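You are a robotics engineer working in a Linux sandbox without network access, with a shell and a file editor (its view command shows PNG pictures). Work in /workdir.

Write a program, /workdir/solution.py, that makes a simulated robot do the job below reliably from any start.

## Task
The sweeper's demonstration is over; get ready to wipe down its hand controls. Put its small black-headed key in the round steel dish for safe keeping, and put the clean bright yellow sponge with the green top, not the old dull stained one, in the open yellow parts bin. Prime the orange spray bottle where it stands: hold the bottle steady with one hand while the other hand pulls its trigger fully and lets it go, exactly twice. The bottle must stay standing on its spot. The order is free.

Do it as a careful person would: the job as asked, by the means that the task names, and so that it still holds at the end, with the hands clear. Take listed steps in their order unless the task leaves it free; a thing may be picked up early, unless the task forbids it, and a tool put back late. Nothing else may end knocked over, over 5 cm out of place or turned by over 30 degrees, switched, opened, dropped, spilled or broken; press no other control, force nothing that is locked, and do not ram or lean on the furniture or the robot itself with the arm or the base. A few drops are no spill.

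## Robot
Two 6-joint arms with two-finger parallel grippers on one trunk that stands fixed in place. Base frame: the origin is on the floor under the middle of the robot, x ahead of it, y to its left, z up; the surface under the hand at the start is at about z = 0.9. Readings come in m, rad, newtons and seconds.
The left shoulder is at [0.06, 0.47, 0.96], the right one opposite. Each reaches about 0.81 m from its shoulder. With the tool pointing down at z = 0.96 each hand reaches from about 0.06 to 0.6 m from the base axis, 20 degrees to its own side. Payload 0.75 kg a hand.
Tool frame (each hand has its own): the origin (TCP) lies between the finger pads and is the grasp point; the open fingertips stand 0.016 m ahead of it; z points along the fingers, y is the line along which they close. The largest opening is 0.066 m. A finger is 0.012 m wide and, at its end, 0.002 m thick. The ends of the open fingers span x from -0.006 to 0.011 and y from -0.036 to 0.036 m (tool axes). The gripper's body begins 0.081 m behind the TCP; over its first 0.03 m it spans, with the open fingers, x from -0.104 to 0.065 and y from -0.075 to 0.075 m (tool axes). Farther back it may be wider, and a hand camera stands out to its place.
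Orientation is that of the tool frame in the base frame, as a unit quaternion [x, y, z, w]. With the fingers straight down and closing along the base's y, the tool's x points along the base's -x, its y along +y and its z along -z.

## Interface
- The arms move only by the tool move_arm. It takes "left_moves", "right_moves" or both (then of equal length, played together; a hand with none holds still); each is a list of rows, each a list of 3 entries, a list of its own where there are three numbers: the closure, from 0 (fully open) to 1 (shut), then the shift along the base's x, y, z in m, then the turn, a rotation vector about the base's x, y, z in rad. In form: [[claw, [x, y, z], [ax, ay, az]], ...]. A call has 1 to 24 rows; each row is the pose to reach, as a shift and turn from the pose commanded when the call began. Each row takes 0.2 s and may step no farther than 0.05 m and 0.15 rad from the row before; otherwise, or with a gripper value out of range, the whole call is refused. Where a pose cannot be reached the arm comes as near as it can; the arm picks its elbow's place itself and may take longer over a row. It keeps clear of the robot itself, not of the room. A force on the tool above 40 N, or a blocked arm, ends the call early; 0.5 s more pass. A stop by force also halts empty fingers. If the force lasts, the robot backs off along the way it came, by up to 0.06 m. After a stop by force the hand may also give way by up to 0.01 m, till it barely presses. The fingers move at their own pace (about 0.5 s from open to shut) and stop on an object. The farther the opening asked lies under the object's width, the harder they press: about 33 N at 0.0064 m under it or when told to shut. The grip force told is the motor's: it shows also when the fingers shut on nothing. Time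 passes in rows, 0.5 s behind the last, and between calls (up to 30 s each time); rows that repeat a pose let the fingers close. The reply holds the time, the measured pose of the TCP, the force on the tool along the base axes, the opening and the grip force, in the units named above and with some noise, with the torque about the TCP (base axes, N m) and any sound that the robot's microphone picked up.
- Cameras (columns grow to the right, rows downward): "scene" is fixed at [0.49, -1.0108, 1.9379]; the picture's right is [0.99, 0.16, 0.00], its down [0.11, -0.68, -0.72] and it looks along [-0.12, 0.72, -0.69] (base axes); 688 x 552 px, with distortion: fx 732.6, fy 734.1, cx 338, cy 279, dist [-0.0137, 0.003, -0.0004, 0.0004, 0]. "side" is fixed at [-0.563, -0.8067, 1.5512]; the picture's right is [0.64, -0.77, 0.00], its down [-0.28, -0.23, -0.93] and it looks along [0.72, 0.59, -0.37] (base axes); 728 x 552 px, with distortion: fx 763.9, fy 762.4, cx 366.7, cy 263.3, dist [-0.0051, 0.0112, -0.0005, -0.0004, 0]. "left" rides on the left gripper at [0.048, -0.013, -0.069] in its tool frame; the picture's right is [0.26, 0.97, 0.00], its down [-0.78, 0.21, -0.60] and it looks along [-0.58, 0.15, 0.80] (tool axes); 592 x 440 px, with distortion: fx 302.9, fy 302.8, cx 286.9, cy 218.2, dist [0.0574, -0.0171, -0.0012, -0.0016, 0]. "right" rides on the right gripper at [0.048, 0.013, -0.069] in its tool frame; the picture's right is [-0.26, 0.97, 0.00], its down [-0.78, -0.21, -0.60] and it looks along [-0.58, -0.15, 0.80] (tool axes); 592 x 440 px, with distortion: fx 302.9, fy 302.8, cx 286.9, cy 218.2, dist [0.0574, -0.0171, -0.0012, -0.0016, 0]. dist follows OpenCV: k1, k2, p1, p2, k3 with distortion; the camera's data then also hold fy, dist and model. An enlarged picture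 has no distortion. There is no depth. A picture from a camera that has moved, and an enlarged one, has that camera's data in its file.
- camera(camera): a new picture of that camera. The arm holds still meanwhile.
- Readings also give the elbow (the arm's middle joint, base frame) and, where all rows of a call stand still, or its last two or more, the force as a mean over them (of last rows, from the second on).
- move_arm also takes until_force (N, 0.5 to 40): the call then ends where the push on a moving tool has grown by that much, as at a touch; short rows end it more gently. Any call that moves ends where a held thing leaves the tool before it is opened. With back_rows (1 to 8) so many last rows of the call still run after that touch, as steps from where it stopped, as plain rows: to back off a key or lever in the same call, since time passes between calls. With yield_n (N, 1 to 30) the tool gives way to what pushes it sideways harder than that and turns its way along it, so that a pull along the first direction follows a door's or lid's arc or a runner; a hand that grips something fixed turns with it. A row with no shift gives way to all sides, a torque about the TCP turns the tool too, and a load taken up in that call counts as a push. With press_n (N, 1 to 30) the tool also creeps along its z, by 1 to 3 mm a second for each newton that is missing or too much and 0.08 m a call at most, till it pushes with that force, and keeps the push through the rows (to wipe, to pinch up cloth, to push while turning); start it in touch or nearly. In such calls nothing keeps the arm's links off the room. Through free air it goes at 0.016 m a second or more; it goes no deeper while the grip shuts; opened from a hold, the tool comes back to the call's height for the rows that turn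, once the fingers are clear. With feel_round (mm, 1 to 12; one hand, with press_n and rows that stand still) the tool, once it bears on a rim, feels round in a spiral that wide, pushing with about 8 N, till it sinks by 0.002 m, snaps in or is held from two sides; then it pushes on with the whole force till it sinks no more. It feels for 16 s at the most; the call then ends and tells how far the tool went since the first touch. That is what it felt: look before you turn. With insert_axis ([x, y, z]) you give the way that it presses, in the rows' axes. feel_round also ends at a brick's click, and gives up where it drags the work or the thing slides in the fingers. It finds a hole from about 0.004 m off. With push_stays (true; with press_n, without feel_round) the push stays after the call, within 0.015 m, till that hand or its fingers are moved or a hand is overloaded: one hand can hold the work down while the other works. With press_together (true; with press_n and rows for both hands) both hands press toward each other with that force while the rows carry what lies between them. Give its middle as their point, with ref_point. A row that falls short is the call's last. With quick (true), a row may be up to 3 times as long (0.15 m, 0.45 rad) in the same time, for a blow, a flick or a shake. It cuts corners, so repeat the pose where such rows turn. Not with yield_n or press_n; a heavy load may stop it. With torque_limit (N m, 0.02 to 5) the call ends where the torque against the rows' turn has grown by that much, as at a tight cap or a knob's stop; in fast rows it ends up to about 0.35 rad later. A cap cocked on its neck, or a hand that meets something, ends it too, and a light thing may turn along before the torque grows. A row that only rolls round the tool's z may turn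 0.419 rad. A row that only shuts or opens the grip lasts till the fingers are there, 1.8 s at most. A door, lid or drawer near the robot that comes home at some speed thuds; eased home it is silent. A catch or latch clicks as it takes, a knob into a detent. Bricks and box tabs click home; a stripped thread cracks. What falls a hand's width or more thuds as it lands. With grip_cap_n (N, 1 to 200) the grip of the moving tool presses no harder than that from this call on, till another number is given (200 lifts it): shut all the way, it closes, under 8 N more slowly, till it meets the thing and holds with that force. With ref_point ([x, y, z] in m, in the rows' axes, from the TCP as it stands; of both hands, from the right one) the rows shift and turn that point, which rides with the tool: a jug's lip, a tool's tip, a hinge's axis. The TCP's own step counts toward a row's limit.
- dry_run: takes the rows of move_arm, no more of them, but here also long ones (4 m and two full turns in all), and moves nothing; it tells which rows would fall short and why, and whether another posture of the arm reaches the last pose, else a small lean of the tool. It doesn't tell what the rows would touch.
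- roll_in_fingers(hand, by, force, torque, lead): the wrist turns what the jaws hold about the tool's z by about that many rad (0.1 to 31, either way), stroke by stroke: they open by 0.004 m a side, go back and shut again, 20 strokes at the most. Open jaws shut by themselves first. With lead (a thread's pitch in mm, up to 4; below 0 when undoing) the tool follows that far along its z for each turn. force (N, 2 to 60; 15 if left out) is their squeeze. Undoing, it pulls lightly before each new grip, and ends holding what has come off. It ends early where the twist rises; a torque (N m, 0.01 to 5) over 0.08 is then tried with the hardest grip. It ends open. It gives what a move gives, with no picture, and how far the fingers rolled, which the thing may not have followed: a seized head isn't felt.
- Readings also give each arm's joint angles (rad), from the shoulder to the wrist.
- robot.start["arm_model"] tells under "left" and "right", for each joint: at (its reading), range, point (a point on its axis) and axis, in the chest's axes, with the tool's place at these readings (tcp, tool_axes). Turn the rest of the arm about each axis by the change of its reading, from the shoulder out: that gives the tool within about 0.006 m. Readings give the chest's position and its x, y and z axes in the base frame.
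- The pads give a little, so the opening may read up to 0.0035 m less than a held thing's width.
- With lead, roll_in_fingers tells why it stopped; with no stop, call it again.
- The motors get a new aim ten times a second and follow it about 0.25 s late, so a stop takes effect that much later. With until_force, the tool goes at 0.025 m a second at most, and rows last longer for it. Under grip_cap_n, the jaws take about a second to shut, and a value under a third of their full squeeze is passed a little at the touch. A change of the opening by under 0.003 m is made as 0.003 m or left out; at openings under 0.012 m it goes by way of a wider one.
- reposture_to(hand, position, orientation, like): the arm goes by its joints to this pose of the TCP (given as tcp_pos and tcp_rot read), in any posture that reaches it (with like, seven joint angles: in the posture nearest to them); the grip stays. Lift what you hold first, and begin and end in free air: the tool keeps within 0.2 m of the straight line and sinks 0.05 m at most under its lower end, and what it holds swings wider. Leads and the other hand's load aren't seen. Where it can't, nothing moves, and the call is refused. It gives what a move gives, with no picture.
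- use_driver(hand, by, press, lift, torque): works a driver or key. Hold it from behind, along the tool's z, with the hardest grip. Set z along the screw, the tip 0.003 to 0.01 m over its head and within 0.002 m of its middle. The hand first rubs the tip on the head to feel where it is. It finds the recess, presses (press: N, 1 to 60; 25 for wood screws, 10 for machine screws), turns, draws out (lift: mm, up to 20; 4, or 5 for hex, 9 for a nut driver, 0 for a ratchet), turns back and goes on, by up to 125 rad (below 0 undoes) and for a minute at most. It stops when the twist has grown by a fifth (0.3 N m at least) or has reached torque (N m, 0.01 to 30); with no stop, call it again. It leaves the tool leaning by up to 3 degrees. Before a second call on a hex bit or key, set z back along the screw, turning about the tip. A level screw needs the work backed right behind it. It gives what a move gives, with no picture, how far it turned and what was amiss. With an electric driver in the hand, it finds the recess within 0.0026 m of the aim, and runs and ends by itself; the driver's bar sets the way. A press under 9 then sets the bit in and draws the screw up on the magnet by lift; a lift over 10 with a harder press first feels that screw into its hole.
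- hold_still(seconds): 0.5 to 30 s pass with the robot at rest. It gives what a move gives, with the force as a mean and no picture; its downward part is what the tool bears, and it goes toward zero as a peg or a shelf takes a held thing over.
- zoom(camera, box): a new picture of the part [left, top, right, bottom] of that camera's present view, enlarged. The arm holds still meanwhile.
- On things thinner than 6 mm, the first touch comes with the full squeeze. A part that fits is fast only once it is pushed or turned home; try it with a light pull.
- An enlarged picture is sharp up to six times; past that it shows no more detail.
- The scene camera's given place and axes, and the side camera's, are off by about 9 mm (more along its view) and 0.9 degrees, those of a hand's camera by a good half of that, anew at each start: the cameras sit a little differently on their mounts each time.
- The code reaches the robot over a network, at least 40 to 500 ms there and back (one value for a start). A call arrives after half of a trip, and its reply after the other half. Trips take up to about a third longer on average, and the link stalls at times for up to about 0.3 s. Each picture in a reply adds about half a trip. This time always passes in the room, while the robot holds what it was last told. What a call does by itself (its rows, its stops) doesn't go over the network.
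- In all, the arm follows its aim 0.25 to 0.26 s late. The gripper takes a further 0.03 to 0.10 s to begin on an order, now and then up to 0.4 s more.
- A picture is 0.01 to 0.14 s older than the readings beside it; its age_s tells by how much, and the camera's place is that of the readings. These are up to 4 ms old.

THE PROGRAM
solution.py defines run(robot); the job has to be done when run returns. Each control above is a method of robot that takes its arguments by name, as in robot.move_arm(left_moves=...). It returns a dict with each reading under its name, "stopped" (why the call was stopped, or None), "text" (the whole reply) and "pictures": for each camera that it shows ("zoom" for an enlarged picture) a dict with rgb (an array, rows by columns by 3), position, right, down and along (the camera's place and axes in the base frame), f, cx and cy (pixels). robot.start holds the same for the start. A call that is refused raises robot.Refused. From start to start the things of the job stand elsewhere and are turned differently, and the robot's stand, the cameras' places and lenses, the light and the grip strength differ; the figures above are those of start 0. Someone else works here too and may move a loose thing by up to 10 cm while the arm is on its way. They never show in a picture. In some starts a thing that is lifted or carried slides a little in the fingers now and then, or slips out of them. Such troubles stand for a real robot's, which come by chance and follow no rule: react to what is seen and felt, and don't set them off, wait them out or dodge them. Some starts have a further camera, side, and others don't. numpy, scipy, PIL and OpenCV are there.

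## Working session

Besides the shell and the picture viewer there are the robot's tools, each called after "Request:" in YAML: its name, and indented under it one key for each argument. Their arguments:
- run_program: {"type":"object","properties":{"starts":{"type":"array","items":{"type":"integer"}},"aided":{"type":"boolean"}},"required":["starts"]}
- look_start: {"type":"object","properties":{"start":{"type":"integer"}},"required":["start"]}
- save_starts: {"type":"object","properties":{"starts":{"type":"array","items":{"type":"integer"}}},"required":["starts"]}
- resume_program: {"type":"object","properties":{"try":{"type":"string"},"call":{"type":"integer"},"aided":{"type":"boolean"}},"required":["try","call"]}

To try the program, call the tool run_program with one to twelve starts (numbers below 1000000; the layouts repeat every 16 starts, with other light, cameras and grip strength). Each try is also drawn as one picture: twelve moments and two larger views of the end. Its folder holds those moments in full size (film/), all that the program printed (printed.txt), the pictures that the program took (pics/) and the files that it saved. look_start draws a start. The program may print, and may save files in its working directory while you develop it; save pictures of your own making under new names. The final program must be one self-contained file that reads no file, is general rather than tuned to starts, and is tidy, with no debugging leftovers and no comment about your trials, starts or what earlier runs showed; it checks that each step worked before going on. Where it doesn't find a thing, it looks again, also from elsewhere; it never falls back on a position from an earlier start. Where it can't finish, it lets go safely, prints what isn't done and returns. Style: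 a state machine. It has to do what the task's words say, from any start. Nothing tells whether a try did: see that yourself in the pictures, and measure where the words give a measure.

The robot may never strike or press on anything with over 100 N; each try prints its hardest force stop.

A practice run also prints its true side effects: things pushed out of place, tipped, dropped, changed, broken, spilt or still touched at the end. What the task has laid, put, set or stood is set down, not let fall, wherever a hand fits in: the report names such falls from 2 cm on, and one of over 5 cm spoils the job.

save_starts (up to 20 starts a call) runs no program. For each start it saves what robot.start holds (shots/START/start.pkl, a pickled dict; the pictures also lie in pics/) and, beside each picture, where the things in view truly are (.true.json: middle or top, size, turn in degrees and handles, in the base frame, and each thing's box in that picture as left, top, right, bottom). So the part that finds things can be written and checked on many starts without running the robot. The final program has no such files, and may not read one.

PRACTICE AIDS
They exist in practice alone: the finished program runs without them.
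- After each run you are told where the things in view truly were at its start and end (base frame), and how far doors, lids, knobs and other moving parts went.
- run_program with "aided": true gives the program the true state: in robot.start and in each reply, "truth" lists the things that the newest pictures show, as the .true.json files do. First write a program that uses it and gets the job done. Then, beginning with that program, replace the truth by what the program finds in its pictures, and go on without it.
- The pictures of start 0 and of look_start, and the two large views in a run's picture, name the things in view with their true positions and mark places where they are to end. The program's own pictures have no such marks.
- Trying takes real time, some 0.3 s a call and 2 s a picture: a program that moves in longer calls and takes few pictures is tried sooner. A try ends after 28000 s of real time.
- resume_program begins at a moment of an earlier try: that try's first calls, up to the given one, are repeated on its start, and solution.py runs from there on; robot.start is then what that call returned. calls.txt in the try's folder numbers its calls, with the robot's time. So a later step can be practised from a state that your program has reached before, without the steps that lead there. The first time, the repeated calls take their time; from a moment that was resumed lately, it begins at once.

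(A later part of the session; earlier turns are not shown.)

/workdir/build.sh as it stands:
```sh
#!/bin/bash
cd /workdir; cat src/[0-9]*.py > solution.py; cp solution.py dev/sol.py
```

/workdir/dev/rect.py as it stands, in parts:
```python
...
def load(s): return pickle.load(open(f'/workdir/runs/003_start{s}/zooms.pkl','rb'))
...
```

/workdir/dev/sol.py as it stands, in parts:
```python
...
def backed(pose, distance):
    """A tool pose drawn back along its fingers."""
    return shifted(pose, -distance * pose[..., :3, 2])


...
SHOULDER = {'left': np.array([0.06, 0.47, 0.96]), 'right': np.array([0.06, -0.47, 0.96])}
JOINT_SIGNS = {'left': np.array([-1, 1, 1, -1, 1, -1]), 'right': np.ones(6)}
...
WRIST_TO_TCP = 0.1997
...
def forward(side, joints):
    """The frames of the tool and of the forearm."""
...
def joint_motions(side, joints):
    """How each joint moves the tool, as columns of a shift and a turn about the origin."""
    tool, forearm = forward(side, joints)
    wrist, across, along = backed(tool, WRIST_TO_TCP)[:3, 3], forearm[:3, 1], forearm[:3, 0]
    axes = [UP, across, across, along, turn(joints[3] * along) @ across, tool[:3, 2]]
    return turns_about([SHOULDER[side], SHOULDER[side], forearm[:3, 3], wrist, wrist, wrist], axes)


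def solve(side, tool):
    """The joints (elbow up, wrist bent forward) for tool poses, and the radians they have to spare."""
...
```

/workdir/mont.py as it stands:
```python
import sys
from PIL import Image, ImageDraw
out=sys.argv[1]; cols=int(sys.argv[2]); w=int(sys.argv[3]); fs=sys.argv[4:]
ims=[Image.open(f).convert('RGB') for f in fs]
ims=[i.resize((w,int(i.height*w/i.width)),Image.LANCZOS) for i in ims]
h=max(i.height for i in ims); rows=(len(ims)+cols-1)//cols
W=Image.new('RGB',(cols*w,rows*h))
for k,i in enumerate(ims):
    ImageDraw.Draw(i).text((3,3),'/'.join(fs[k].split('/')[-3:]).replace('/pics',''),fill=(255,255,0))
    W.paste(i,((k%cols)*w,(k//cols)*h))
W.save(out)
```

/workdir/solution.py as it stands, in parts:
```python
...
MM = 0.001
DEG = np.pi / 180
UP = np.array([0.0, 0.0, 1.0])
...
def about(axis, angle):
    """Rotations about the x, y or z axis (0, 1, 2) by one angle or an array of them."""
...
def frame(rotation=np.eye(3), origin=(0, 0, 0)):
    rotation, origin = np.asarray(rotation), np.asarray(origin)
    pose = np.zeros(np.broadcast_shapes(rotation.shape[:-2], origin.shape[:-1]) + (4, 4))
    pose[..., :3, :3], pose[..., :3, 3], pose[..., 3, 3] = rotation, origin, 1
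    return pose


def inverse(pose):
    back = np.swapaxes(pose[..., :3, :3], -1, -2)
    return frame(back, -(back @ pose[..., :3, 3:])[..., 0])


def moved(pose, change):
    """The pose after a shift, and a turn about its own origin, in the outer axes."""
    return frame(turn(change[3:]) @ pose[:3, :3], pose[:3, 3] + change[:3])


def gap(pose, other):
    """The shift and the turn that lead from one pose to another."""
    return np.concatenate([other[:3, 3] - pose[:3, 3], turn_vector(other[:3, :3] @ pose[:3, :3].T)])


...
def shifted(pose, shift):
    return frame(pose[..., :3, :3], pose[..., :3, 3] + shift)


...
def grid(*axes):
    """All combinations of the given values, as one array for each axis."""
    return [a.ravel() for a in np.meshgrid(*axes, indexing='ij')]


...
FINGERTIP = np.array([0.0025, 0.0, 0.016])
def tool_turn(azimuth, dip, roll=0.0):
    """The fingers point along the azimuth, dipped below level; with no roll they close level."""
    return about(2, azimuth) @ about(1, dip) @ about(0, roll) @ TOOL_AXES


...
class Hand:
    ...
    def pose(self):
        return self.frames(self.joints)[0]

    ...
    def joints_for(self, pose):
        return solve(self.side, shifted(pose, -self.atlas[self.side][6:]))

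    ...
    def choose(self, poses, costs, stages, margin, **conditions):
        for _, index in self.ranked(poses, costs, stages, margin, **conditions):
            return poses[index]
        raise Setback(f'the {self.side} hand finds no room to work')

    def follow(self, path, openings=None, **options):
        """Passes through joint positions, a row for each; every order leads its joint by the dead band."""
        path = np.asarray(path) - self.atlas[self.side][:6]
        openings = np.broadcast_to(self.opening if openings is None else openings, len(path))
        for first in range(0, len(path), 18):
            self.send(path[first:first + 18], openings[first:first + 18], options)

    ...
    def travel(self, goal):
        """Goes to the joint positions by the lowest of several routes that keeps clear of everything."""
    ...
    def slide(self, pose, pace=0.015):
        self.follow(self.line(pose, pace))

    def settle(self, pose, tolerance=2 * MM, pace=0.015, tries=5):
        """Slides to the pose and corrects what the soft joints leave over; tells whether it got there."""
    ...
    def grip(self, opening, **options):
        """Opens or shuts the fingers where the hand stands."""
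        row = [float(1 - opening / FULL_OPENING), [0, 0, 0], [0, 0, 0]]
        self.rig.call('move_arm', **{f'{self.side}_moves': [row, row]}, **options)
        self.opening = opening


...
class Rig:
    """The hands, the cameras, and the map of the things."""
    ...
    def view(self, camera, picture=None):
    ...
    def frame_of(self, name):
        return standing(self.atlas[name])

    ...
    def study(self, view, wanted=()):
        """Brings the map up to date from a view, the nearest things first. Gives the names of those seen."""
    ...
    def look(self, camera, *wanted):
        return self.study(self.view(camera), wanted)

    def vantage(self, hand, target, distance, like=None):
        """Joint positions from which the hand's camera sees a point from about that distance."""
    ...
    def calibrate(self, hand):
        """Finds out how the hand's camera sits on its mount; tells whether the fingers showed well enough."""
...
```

View /tmp/a.png

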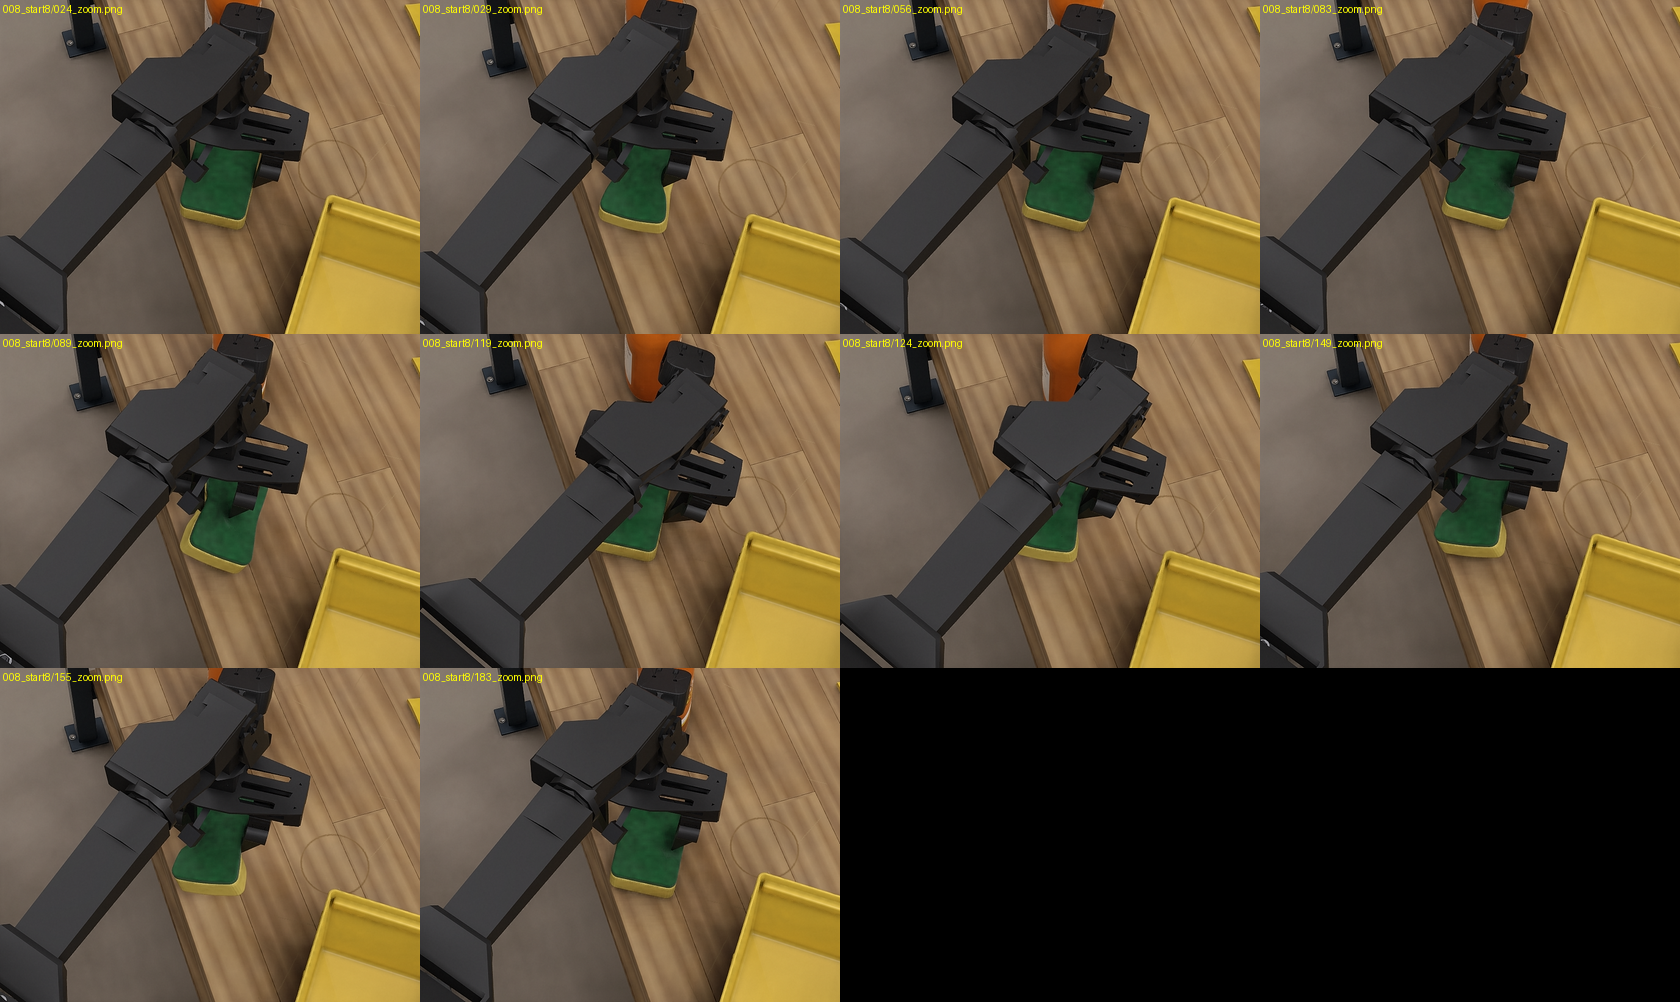

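```bash
cd /workdir; cat > /tmp/exp.py <<'EOF'

def run(robot):
    rig=Rig(robot); h=rig.hands['right']
    for c in rig.fixed_cameras: rig.study(rig.view(c,robot.start['pictures'][c]),['sponge'])
    rig.calibrate(h)
    def tr(tag):
        r=robot.camera(camera='right'); t=[t for t in r['truth'] if t['name']=='sponge']
        return '%s w %.1f z %s;'%(tag,h.width*1000,t and t[0]['centre'][2])
    for k,(off,roll,deep) in enumerate([(0,0,.012),(.002,0,.012),(-.002,0,.015),(0,6,.012),(0,10,.012),(0.002,10,.012),(0,14,.012),(0,18,.012),(-.002,6,.015),(0,0,.018)]):
      try:
        h.travel(rig.vantage(h,np.append(rig.atlas['sponge'][:2],0.92),0.22)); rig.look('right','sponge')
        S=rig.frame_of('sponge'); side=1 if k%2 else -1
        flip,pitch=grid([0,np.pi],np.array([-10,0,10])*DEG); R0=about(2,flip)@tool_turn(0,np.pi/2+pitch)
        P=h.choose(S@frame(R0,np.array([0,0,deep])-R0@FINGERTIP),abs(pitch),[0,0.05*UP],0.015,opening=0.066,touching=['sponge']); R0=(inverse(S)@P)[:3,:3]
        def at(r,out,z):
            R=about(0,-side*r*DEG)@R0; tip=np.array([0,side*(0.033+out)+off,z]); mid=tip-about(0,-side*r*DEG)@np.array([0,side*0.0333,0])
            return rig.frame_of('sponge')@frame(R,mid-R@FINGERTIP)
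        r0=roll+10; rise=66.6*MM*np.sin(roll*DEG)
        h.travel(h.joints_for(at(r0,.004,.06))[0])
        for z in (0.042,):
            h.settle(at(r0,.004,z),1.5*MM); rig.look('right','sponge'); h.settle(at(r0,.004,z),1.5*MM)
        way=[at(r0,.004,.024),at(r0,-.002,.023),at(roll+2,-.005,min(.021,.028-rise)),at(roll,-.007,max(deep-rise/2,.004))]
        poses=[]; a=h.pose
        for b in way:
            g=gap(a,b); poses+=[moved(a,g*i/4) for i in range(1,5)]; a=b
        h.follow(h.joints_for(np.array(poses))[0]); out=[str((h.pose[:3,:3].T@gap(h.pose,a)[:3]*1000).round(1)),tr('down')]
        h.grip(0.03,grip_cap_n=12); out.append('w %.1f'%(h.width*1000))
        h.slide(shifted(a,0.04*UP)); out.append(tr('lift'))
        P=at(0,0,deep); h.slide(shifted(P,0.04*UP)); h.slide(P); h.grip(0.066); h.slide(shifted(P,-0.006*UP),0.004); h.slide(shifted(P,0.026*UP),0.006); out.append(tr('away'))
        h.grip(0.03); out.append('feel %.1f'%(h.width*1000))
        if h.width>0.033: h.slide(P)
        h.grip(0.066); h.slide(shifted(P,0.05*UP)); print(k,off,roll,deep,*out)
      except Setback as e:
        print(k,off,roll,deep,*out,'setback',e); h.grip(0.066); h.slide(shifted(h.pose,0.05*UP))
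EOF
./build.sh; cat /tmp/exp.py >> solution.py
```

```text
(no output)
```

Request:
run_program:
  starts: [8]
  aided: true

```text
start 8: the program ran to its end; ended at 234 s after 170 calls; force stops 1, the hardest at 40 N; side effects: none; picture: runs/009_start8/film.png
truly, at the start (base frame, m): sweeper key middle [0.52, 0.149, 0.903], turned -180.0 degrees; steel parts dish middle [0.562, 0.313, 0.921], turned -66.0 degrees; sponge middle [0.49, -0.164, 0.916]; parts bin middle [0.543, -0.396, 0.962], turned -37.0 degrees; degreaser spray middle [0.56, 0.01, 1.035], turned 72.0 degrees; degreaser spray trigger middle [0.549, -0.025, 1.125], turned to -0.0 degrees (shut 0.0, open 20.0); glass cleaner spray trigger middle [0.736, -0.483, 1.125], turned to -0.0 degrees (shut 0.0, open 20.0)
truly, at the end (base frame, m): sweeper key middle [0.52, 0.149, 0.903], turned -180.0 degrees; steel parts dish middle [0.562, 0.313, 0.921], turned -66.0 degrees; sponge middle [0.517, -0.154, 0.916]; parts bin middle [0.543, -0.396, 0.962], turned -37.0 degrees; degreaser spray middle [0.56, 0.01, 1.035], turned 72.0 degrees; degreaser spray trigger middle [0.549, -0.025, 1.125], turned to -0.0 degrees (shut 0.0, open 20.0); microfibre cloth middle [0.858, -0.142, 0.903], its own corners [[0.976, -0.028, 0.903], [0.752, -0.023, 0.904], [0.745, -0.249, 0.903], [0.969, -0.254, 0.904]], 100% lying open; glass cleaner spray middle [0.77, -0.47, 1.035], turned 20.0 degrees; glass cleaner spray trigger middle [0.736, -0.483, 1.125], turned to -0.0 degrees (shut 0.0, open 20.0); two-way radio middle [0.9, -0.4, 0.992], turned -150.0 degrees
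truly, parts that move: degreaser spray trigger turns from 0 (shut) to 20 (open) degrees: -0 at the start, -0 to -0 on the way, -0 at the end; glass cleaner spray trigger turns from 0 (shut) to 20 (open) degrees: -0 at the start, -0 to -0 on the way, -0 at the end
0 0 0 0.012 [-0.7  1.2  3.7] down w 66.0 z 0.916; w 31.3 lift w 31.0 z 0.952; away w 66.0 z 0.918; feel 30.1
1 0.002 0 0.012 [-0.2 -1.6 -1.4] down w 66.0 z 0.916; w 38.4 lift w 34.4 z 0.95; away w 65.7 z 0.919; feel 29.8
2 -0.002 0 0.015 [-0.2 -1.6 -1.4] down w 66.0 z 0.916; w 38.4 lift w 34.4 z 0.95; away w 65.7 z 0.919; feel 29.8 setback the right hand was stopped (stopped in row 1 (right hand): the force on the tool passed its limit at 40 N (the readings are from after the stop); the commanded pose is now the measured one)
3 0 6 0.012 [-0.2 -1.6  5.5] down w 66.0 z 0.917; w 32.9 lift w 35.0 z 0.944; away w 66.0 z 0.916; feel 30.1
4 0 10 0.012 [-0.2 -1.6  5.5] down w 66.0 z 0.917; w 32.9 lift w 35.0 z 0.944; away w 66.0 z 0.916; feel 30.1 setback the right hand has no clear route
5 0.002 10 0.012 [2.4 0.4 9.7] down w 66.0 z 0.916; w 31.3 lift w 31.0 z 0.941; away w 66.0 z 0.922; feel 29.5
6 0 14 0.012 [2.4 0.4 9.7] down w 66.0 z 0.916; w 31.3 lift w 31.0 z 0.941; away w 66.0 z 0.922; feel 29.5 setback the right hand has no clear route
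7 0 18 0.012 [ 0.9 -1.   6.5] down w 65.7 z 0.917; w 31.6 lift w 31.0 z 0.938; away w 66.0 z 0.919; feel 30.1
8 -0.002 6 0.015 [ 0.9 -1.   6.5] down w 65.7 z 0.917; w 31.6 lift w 31.0 z 0.938; away w 66.0 z 0.919; feel 30.1 setback the right hand has no clear route
9 0 0 0.018 [-0.5 -1.1 -1.5] down w 66.0 z 0.916; w 32.5 lift w 40.0 z 0.952; away w 66.0 z 0.936; feel 27.9
```

```bash
cd /workdir && cat runs/009_start8/calls.txt | cut -c1-150 | sed -n 8,60p; ls runs/009_start8/pics/*right.png | wc -l; python mont.py /tmp/a.png 6 300 $(ls runs/009_start8/pics/*right.png | sed -n 4,39p)
```

```text
8 9.6 s move_arm
9 10.4 s move_arm
10 10.5 s camera
11 11.3 s move_arm
12 15.1 s move_arm
13 15.2 s camera
14 19.9 s move_arm
15 21.1 s move_arm
16 21.2 s camera
17 22.1 s move_arm
18 23.3 s move_arm
19 25.3 s move_arm
20 26.6 s move_arm
21 28.4 s move_arm
22 28.5 s camera
23 32.5 s move_arm
24 33.8 s move_arm
25 34.9 s move_arm
26 36.3 s move_arm
27 36.4 s camera
28 37.8 s move_arm
29 38.8 s move_arm
30 38.8 s camera
31 42.7 s move_arm
32 42.7 s camera
33 46.8 s move_arm
34 47.9 s move_arm
35 48.0 s camera
36 49.0 s move_arm
37 50.2 s move_arm
38 51.4 s move_arm
39 52.5 s move_arm
40 54.1 s move_arm
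41 54.2 s camera
42 57.2 s move_arm
43 58.8 s move_arm
44 59.8 s move_arm
45 61.1 s move_arm
46 61.2 s camera
47 62.6 s move_arm
48 63.5 s move_arm
49 64.3 s move_arm
50 65.2 s move_arm
51 66.2 s move_arm
52 67.0 s move_arm
53 67.0 s camera
54 67.9 s move_arm
55 68.8 s move_arm
56 69.6 s move_arm
57 70.3 s move_arm
58 71.2 s move_arm
59 72.0 s move_arm
60 73.0 s move_arm
38
```

View /tmp/a.png

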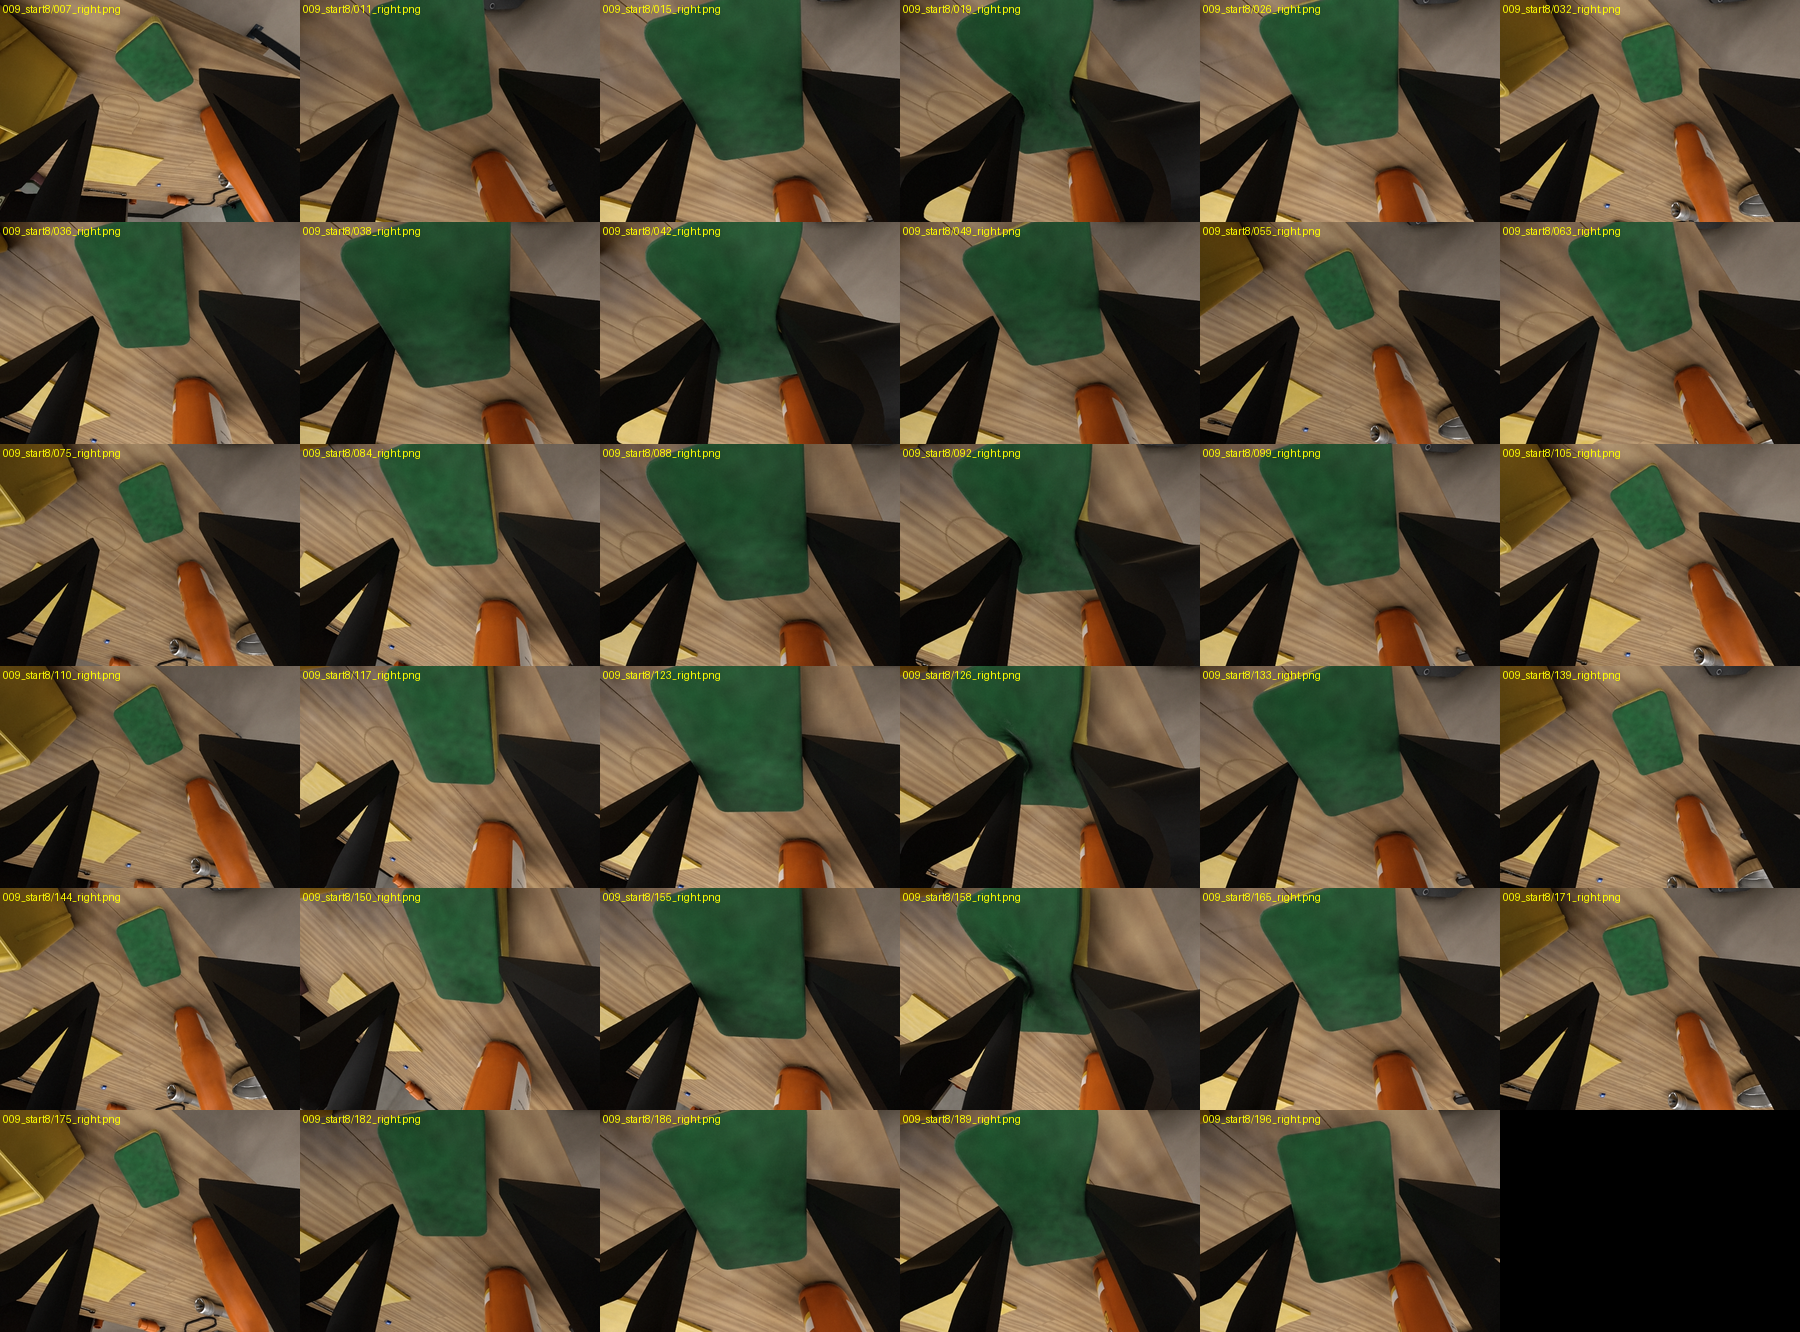

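```bash
cd /workdir && sed -n 60,72p runs/009_start8/calls.txt; ls runs/009_start8/film; python - <<'EOF'
import json
for n in ('055','063','075'):
    print(n,json.load(open(f'/workdir/runs/009_start8/pics/{n}_right.json')))
EOF
```

```text
60 73.0 s move_arm
61 74.5 s move_arm
62 76.9 s move_arm
63 76.9 s camera
64 81.7 s move_arm
65 85.6 s move_arm
66 86.6 s move_arm
67 87.4 s move_arm
68 88.2 s move_arm
69 89.0 s move_arm
70 89.8 s move_arm
71 89.8 s camera
72 90.7 s move_arm
00_0s.png
01_21s.png
02_33s.png
03_53s.png
04_70s.png
05_91s.png
06_106s.png
07_128s.png
08_154s.png
09_183s.png
10_204s.png
11_234s.png
055 {'position': [0.4356, -0.2145, 1.1262], 'right': [-0.641, 0.7676, 0.0009], 'down': [0.6211, 0.518, 0.5881], 'along': [0.4509, 0.3776, -0.8088], 'f': 302.9, 'cx': 286.9, 'cy': 218.2, 'fy': 302.8, 'dist': [0.0574, -0.0171, -0.0012, -0.0016, 0], 'model': 'radial', 'age_s': 0.047}
063 {'position': [0.4823, -0.2059, 1.0399], 'right': [-0.6838, 0.7114, 0.162], 'down': [0.6581, 0.5055, 0.5579], 'along': [0.3151, 0.4881, -0.8139], 'f': 302.9, 'cx': 286.9, 'cy': 218.2, 'fy': 302.8, 'dist': [0.0574, -0.0171, -0.0012, -0.0016, 0], 'model': 'radial', 'age_s': 0.027}
075 {'position': [0.4476, -0.2247, 1.136], 'right': [-0.6667, 0.7452, -0.0128], 'down': [0.5878, 0.5362, 0.6057], 'along': [0.4583, 0.3964, -0.7955], 'f': 302.9, 'cx': 286.9, 'cy': 218.2, 'fy': 302.8, 'dist': [0.0574, -0.0171, -0.0012, -0.0016, 0], 'model': 'radial', 'age_s': 0.035}
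```

View /workdir/runs/009_start8/film.png

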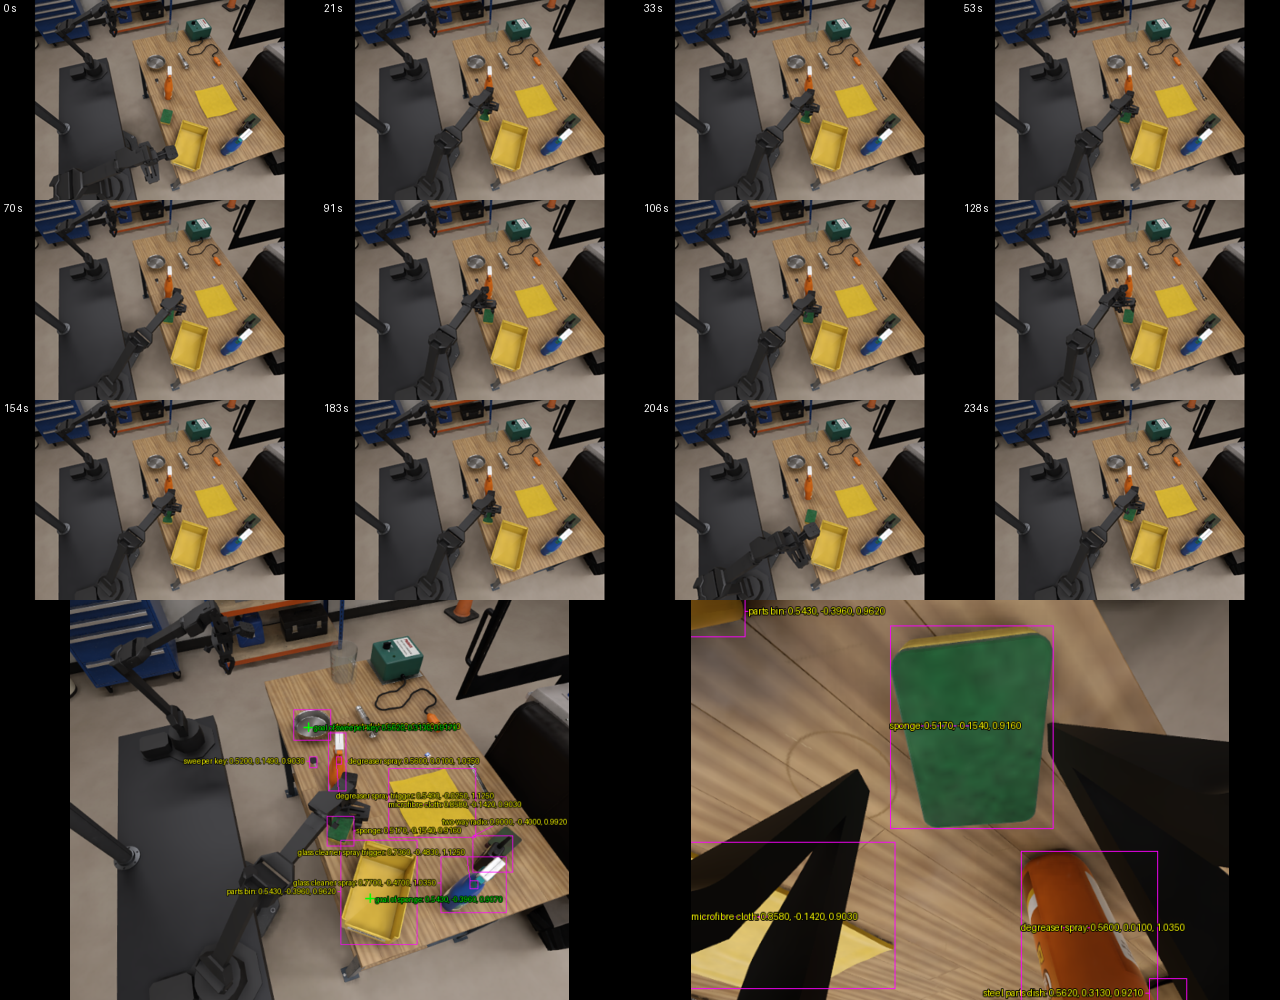

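```bash
cd /workdir/dev; python - <<'EOF'
import pickle
from sol import *
rows=[];taus=[]
for s in (8,19,37):
    start,log=pickle.load(open(f'../runs/007_start{s}/log.pkl','rb'))
    for n,k,r in log:
        if n!='move_arm': continue
        side='left' if 'left_moves' in k else 'right'; q=np.delete(r[side+'_joint angles'],2)*JOINT_SIGNS[side]; F=np.array(r[side+'_force']); M=np.array(r[side+'_torque'])
        J=joint_motions(side,q); p=forward(side,q)[0][:3,3]; Jt=np.vstack([J[:3]+np.cross(J[3:].T,p).T,J[3:]]); tau=Jt.T@np.r_[F,M]
        rows.append((q[2],q[4],np.linalg.norm(F))); taus.append(tau)
    t=np.array(taus[-150:]); print(s,np.percentile(t,[2,50,98],axis=0).round(2).tolist())
rows=np.array(rows)
for lo,hi in [(0.2,.4),(.4,.5),(.5,.6),(.6,.7),(.7,.8),(.8,1),(1,1.3),(1.3,2)]:
    m=(rows[:,0]>=lo)&(rows[:,0]<hi)
    if m.any(): print(lo,hi,m.sum(),np.percentile(rows[m,2],[50,90,100]).round(1))
t=np.array([0.3,1.6,1.0,.1,.2,.05])
import itertools
for e in (.4,.5,.6,.7,.8,.9,1,1.2):
    q=np.array([0,0.9-e/2,e,0,1.7,0]); J=joint_motions('left',q); p=forward('left',q)[0][:3,3]; Jt=np.vstack([J[:3]+np.cross(J[3:].T,p).T,J[3:]])
    print(e,max(np.linalg.norm(np.linalg.solve(Jt.T,t*np.array(sg))[:3]) for sg in itertools.product((1,-1),repeat=6)).round(1),'reach %.3f'%(np.linalg.norm(backed(forward('left',q)[0],WRIST_TO_TCP)[:3,3]-SHOULDER['left'])))
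print(start['arm_model']['left'] if False else [j['range'] for j in start['arm_model']['right']['joints']] if 'joints' in start['arm_model']['right'] else start['arm_model']['right'])
EOF
```

```text
8 [[-4.18, -3.21, -6.48, -1.25, -5.73, -0.1], [0.09, 1.42, 0.35, 0.0, -0.69, -0.0], [4.67, 4.59, 6.53, 1.25, 4.95, 0.09]]
19 [[-4.1, -2.08, -5.64, -1.07, -4.97, -0.09], [-0.06, 0.83, 0.06, -0.0, -0.6, 0.01], [3.34, 4.35, 5.82, 1.04, 4.3, 0.1]]
37 [[-4.53, -2.57, -6.21, -1.06, -5.12, -0.1], [-0.21, 0.77, -0.47, -0.05, -1.15, -0.0], [4.04, 4.23, 6.06, 1.27, 4.51, 0.09]]
0.4 0.5 4 [25.6 30.6 32.7]
0.5 0.6 8 [15.3 31.3 33.5]
0.6 0.7 16 [32.  34.  35.3]
0.7 0.8 17 [27.7 30.8 34.4]
0.8 1 80 [22.8 28.4 30.3]
1 1.3 208 [18.  24.1 27. ]
1.3 2 131 [15.3 20.7 23. ]
0.4 61.4 reach 0.603
0.5 41.3 reach 0.599
0.6 31.2 reach 0.594
0.7 25.2 reach 0.587
0.8 21.2 reach 0.578
0.9 18.3 reach 0.569
1 16.2 reach 0.558
1.2 13.3 reach 0.531
{'at': [-0.00035, -0.33615, 0.0, 1.58389, -0.00105, 1.90066, -0.00332], 'range': [[-3.05433, 3.05433], [-1.81514, 1.22173], [0.0, 0.0], [0.03491, 3.10669], [-3.05433, 3.05433], [-1.8326, 2.19911], [-3.05433, 3.05433]], 'point': [[0.06, -0.47, -0.048], [0.06, -0.47, 0.0], [0.06, -0.47, 0.0], [0.0173, -0.47, 0.3029], [0.2069, -0.4701, 0.3663], [0.3018, -0.4701, 0.3981], [0.301, -0.4702, 0.2933]], 'axis': [[0.0, 0.0, 1.0], [0.0003, 1.0, 0.0], [0.0, 0.0, 0.0], [0.0003, 1.0, 0.0], [0.9483, -0.0003, 0.3174], [0.0007, 1.0, -0.001], [-0.0068, -0.001, -1.0]], 'slides': [False, False, False, False, False, False, False], 'tcp': [0.3005, -0.4703, 0.1983], 'tool_axes': [[-1.0, -0.0018, 0.006], [-0.0018, 1.0, -0.001], [-0.006, -0.001, -1.0]]}
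```

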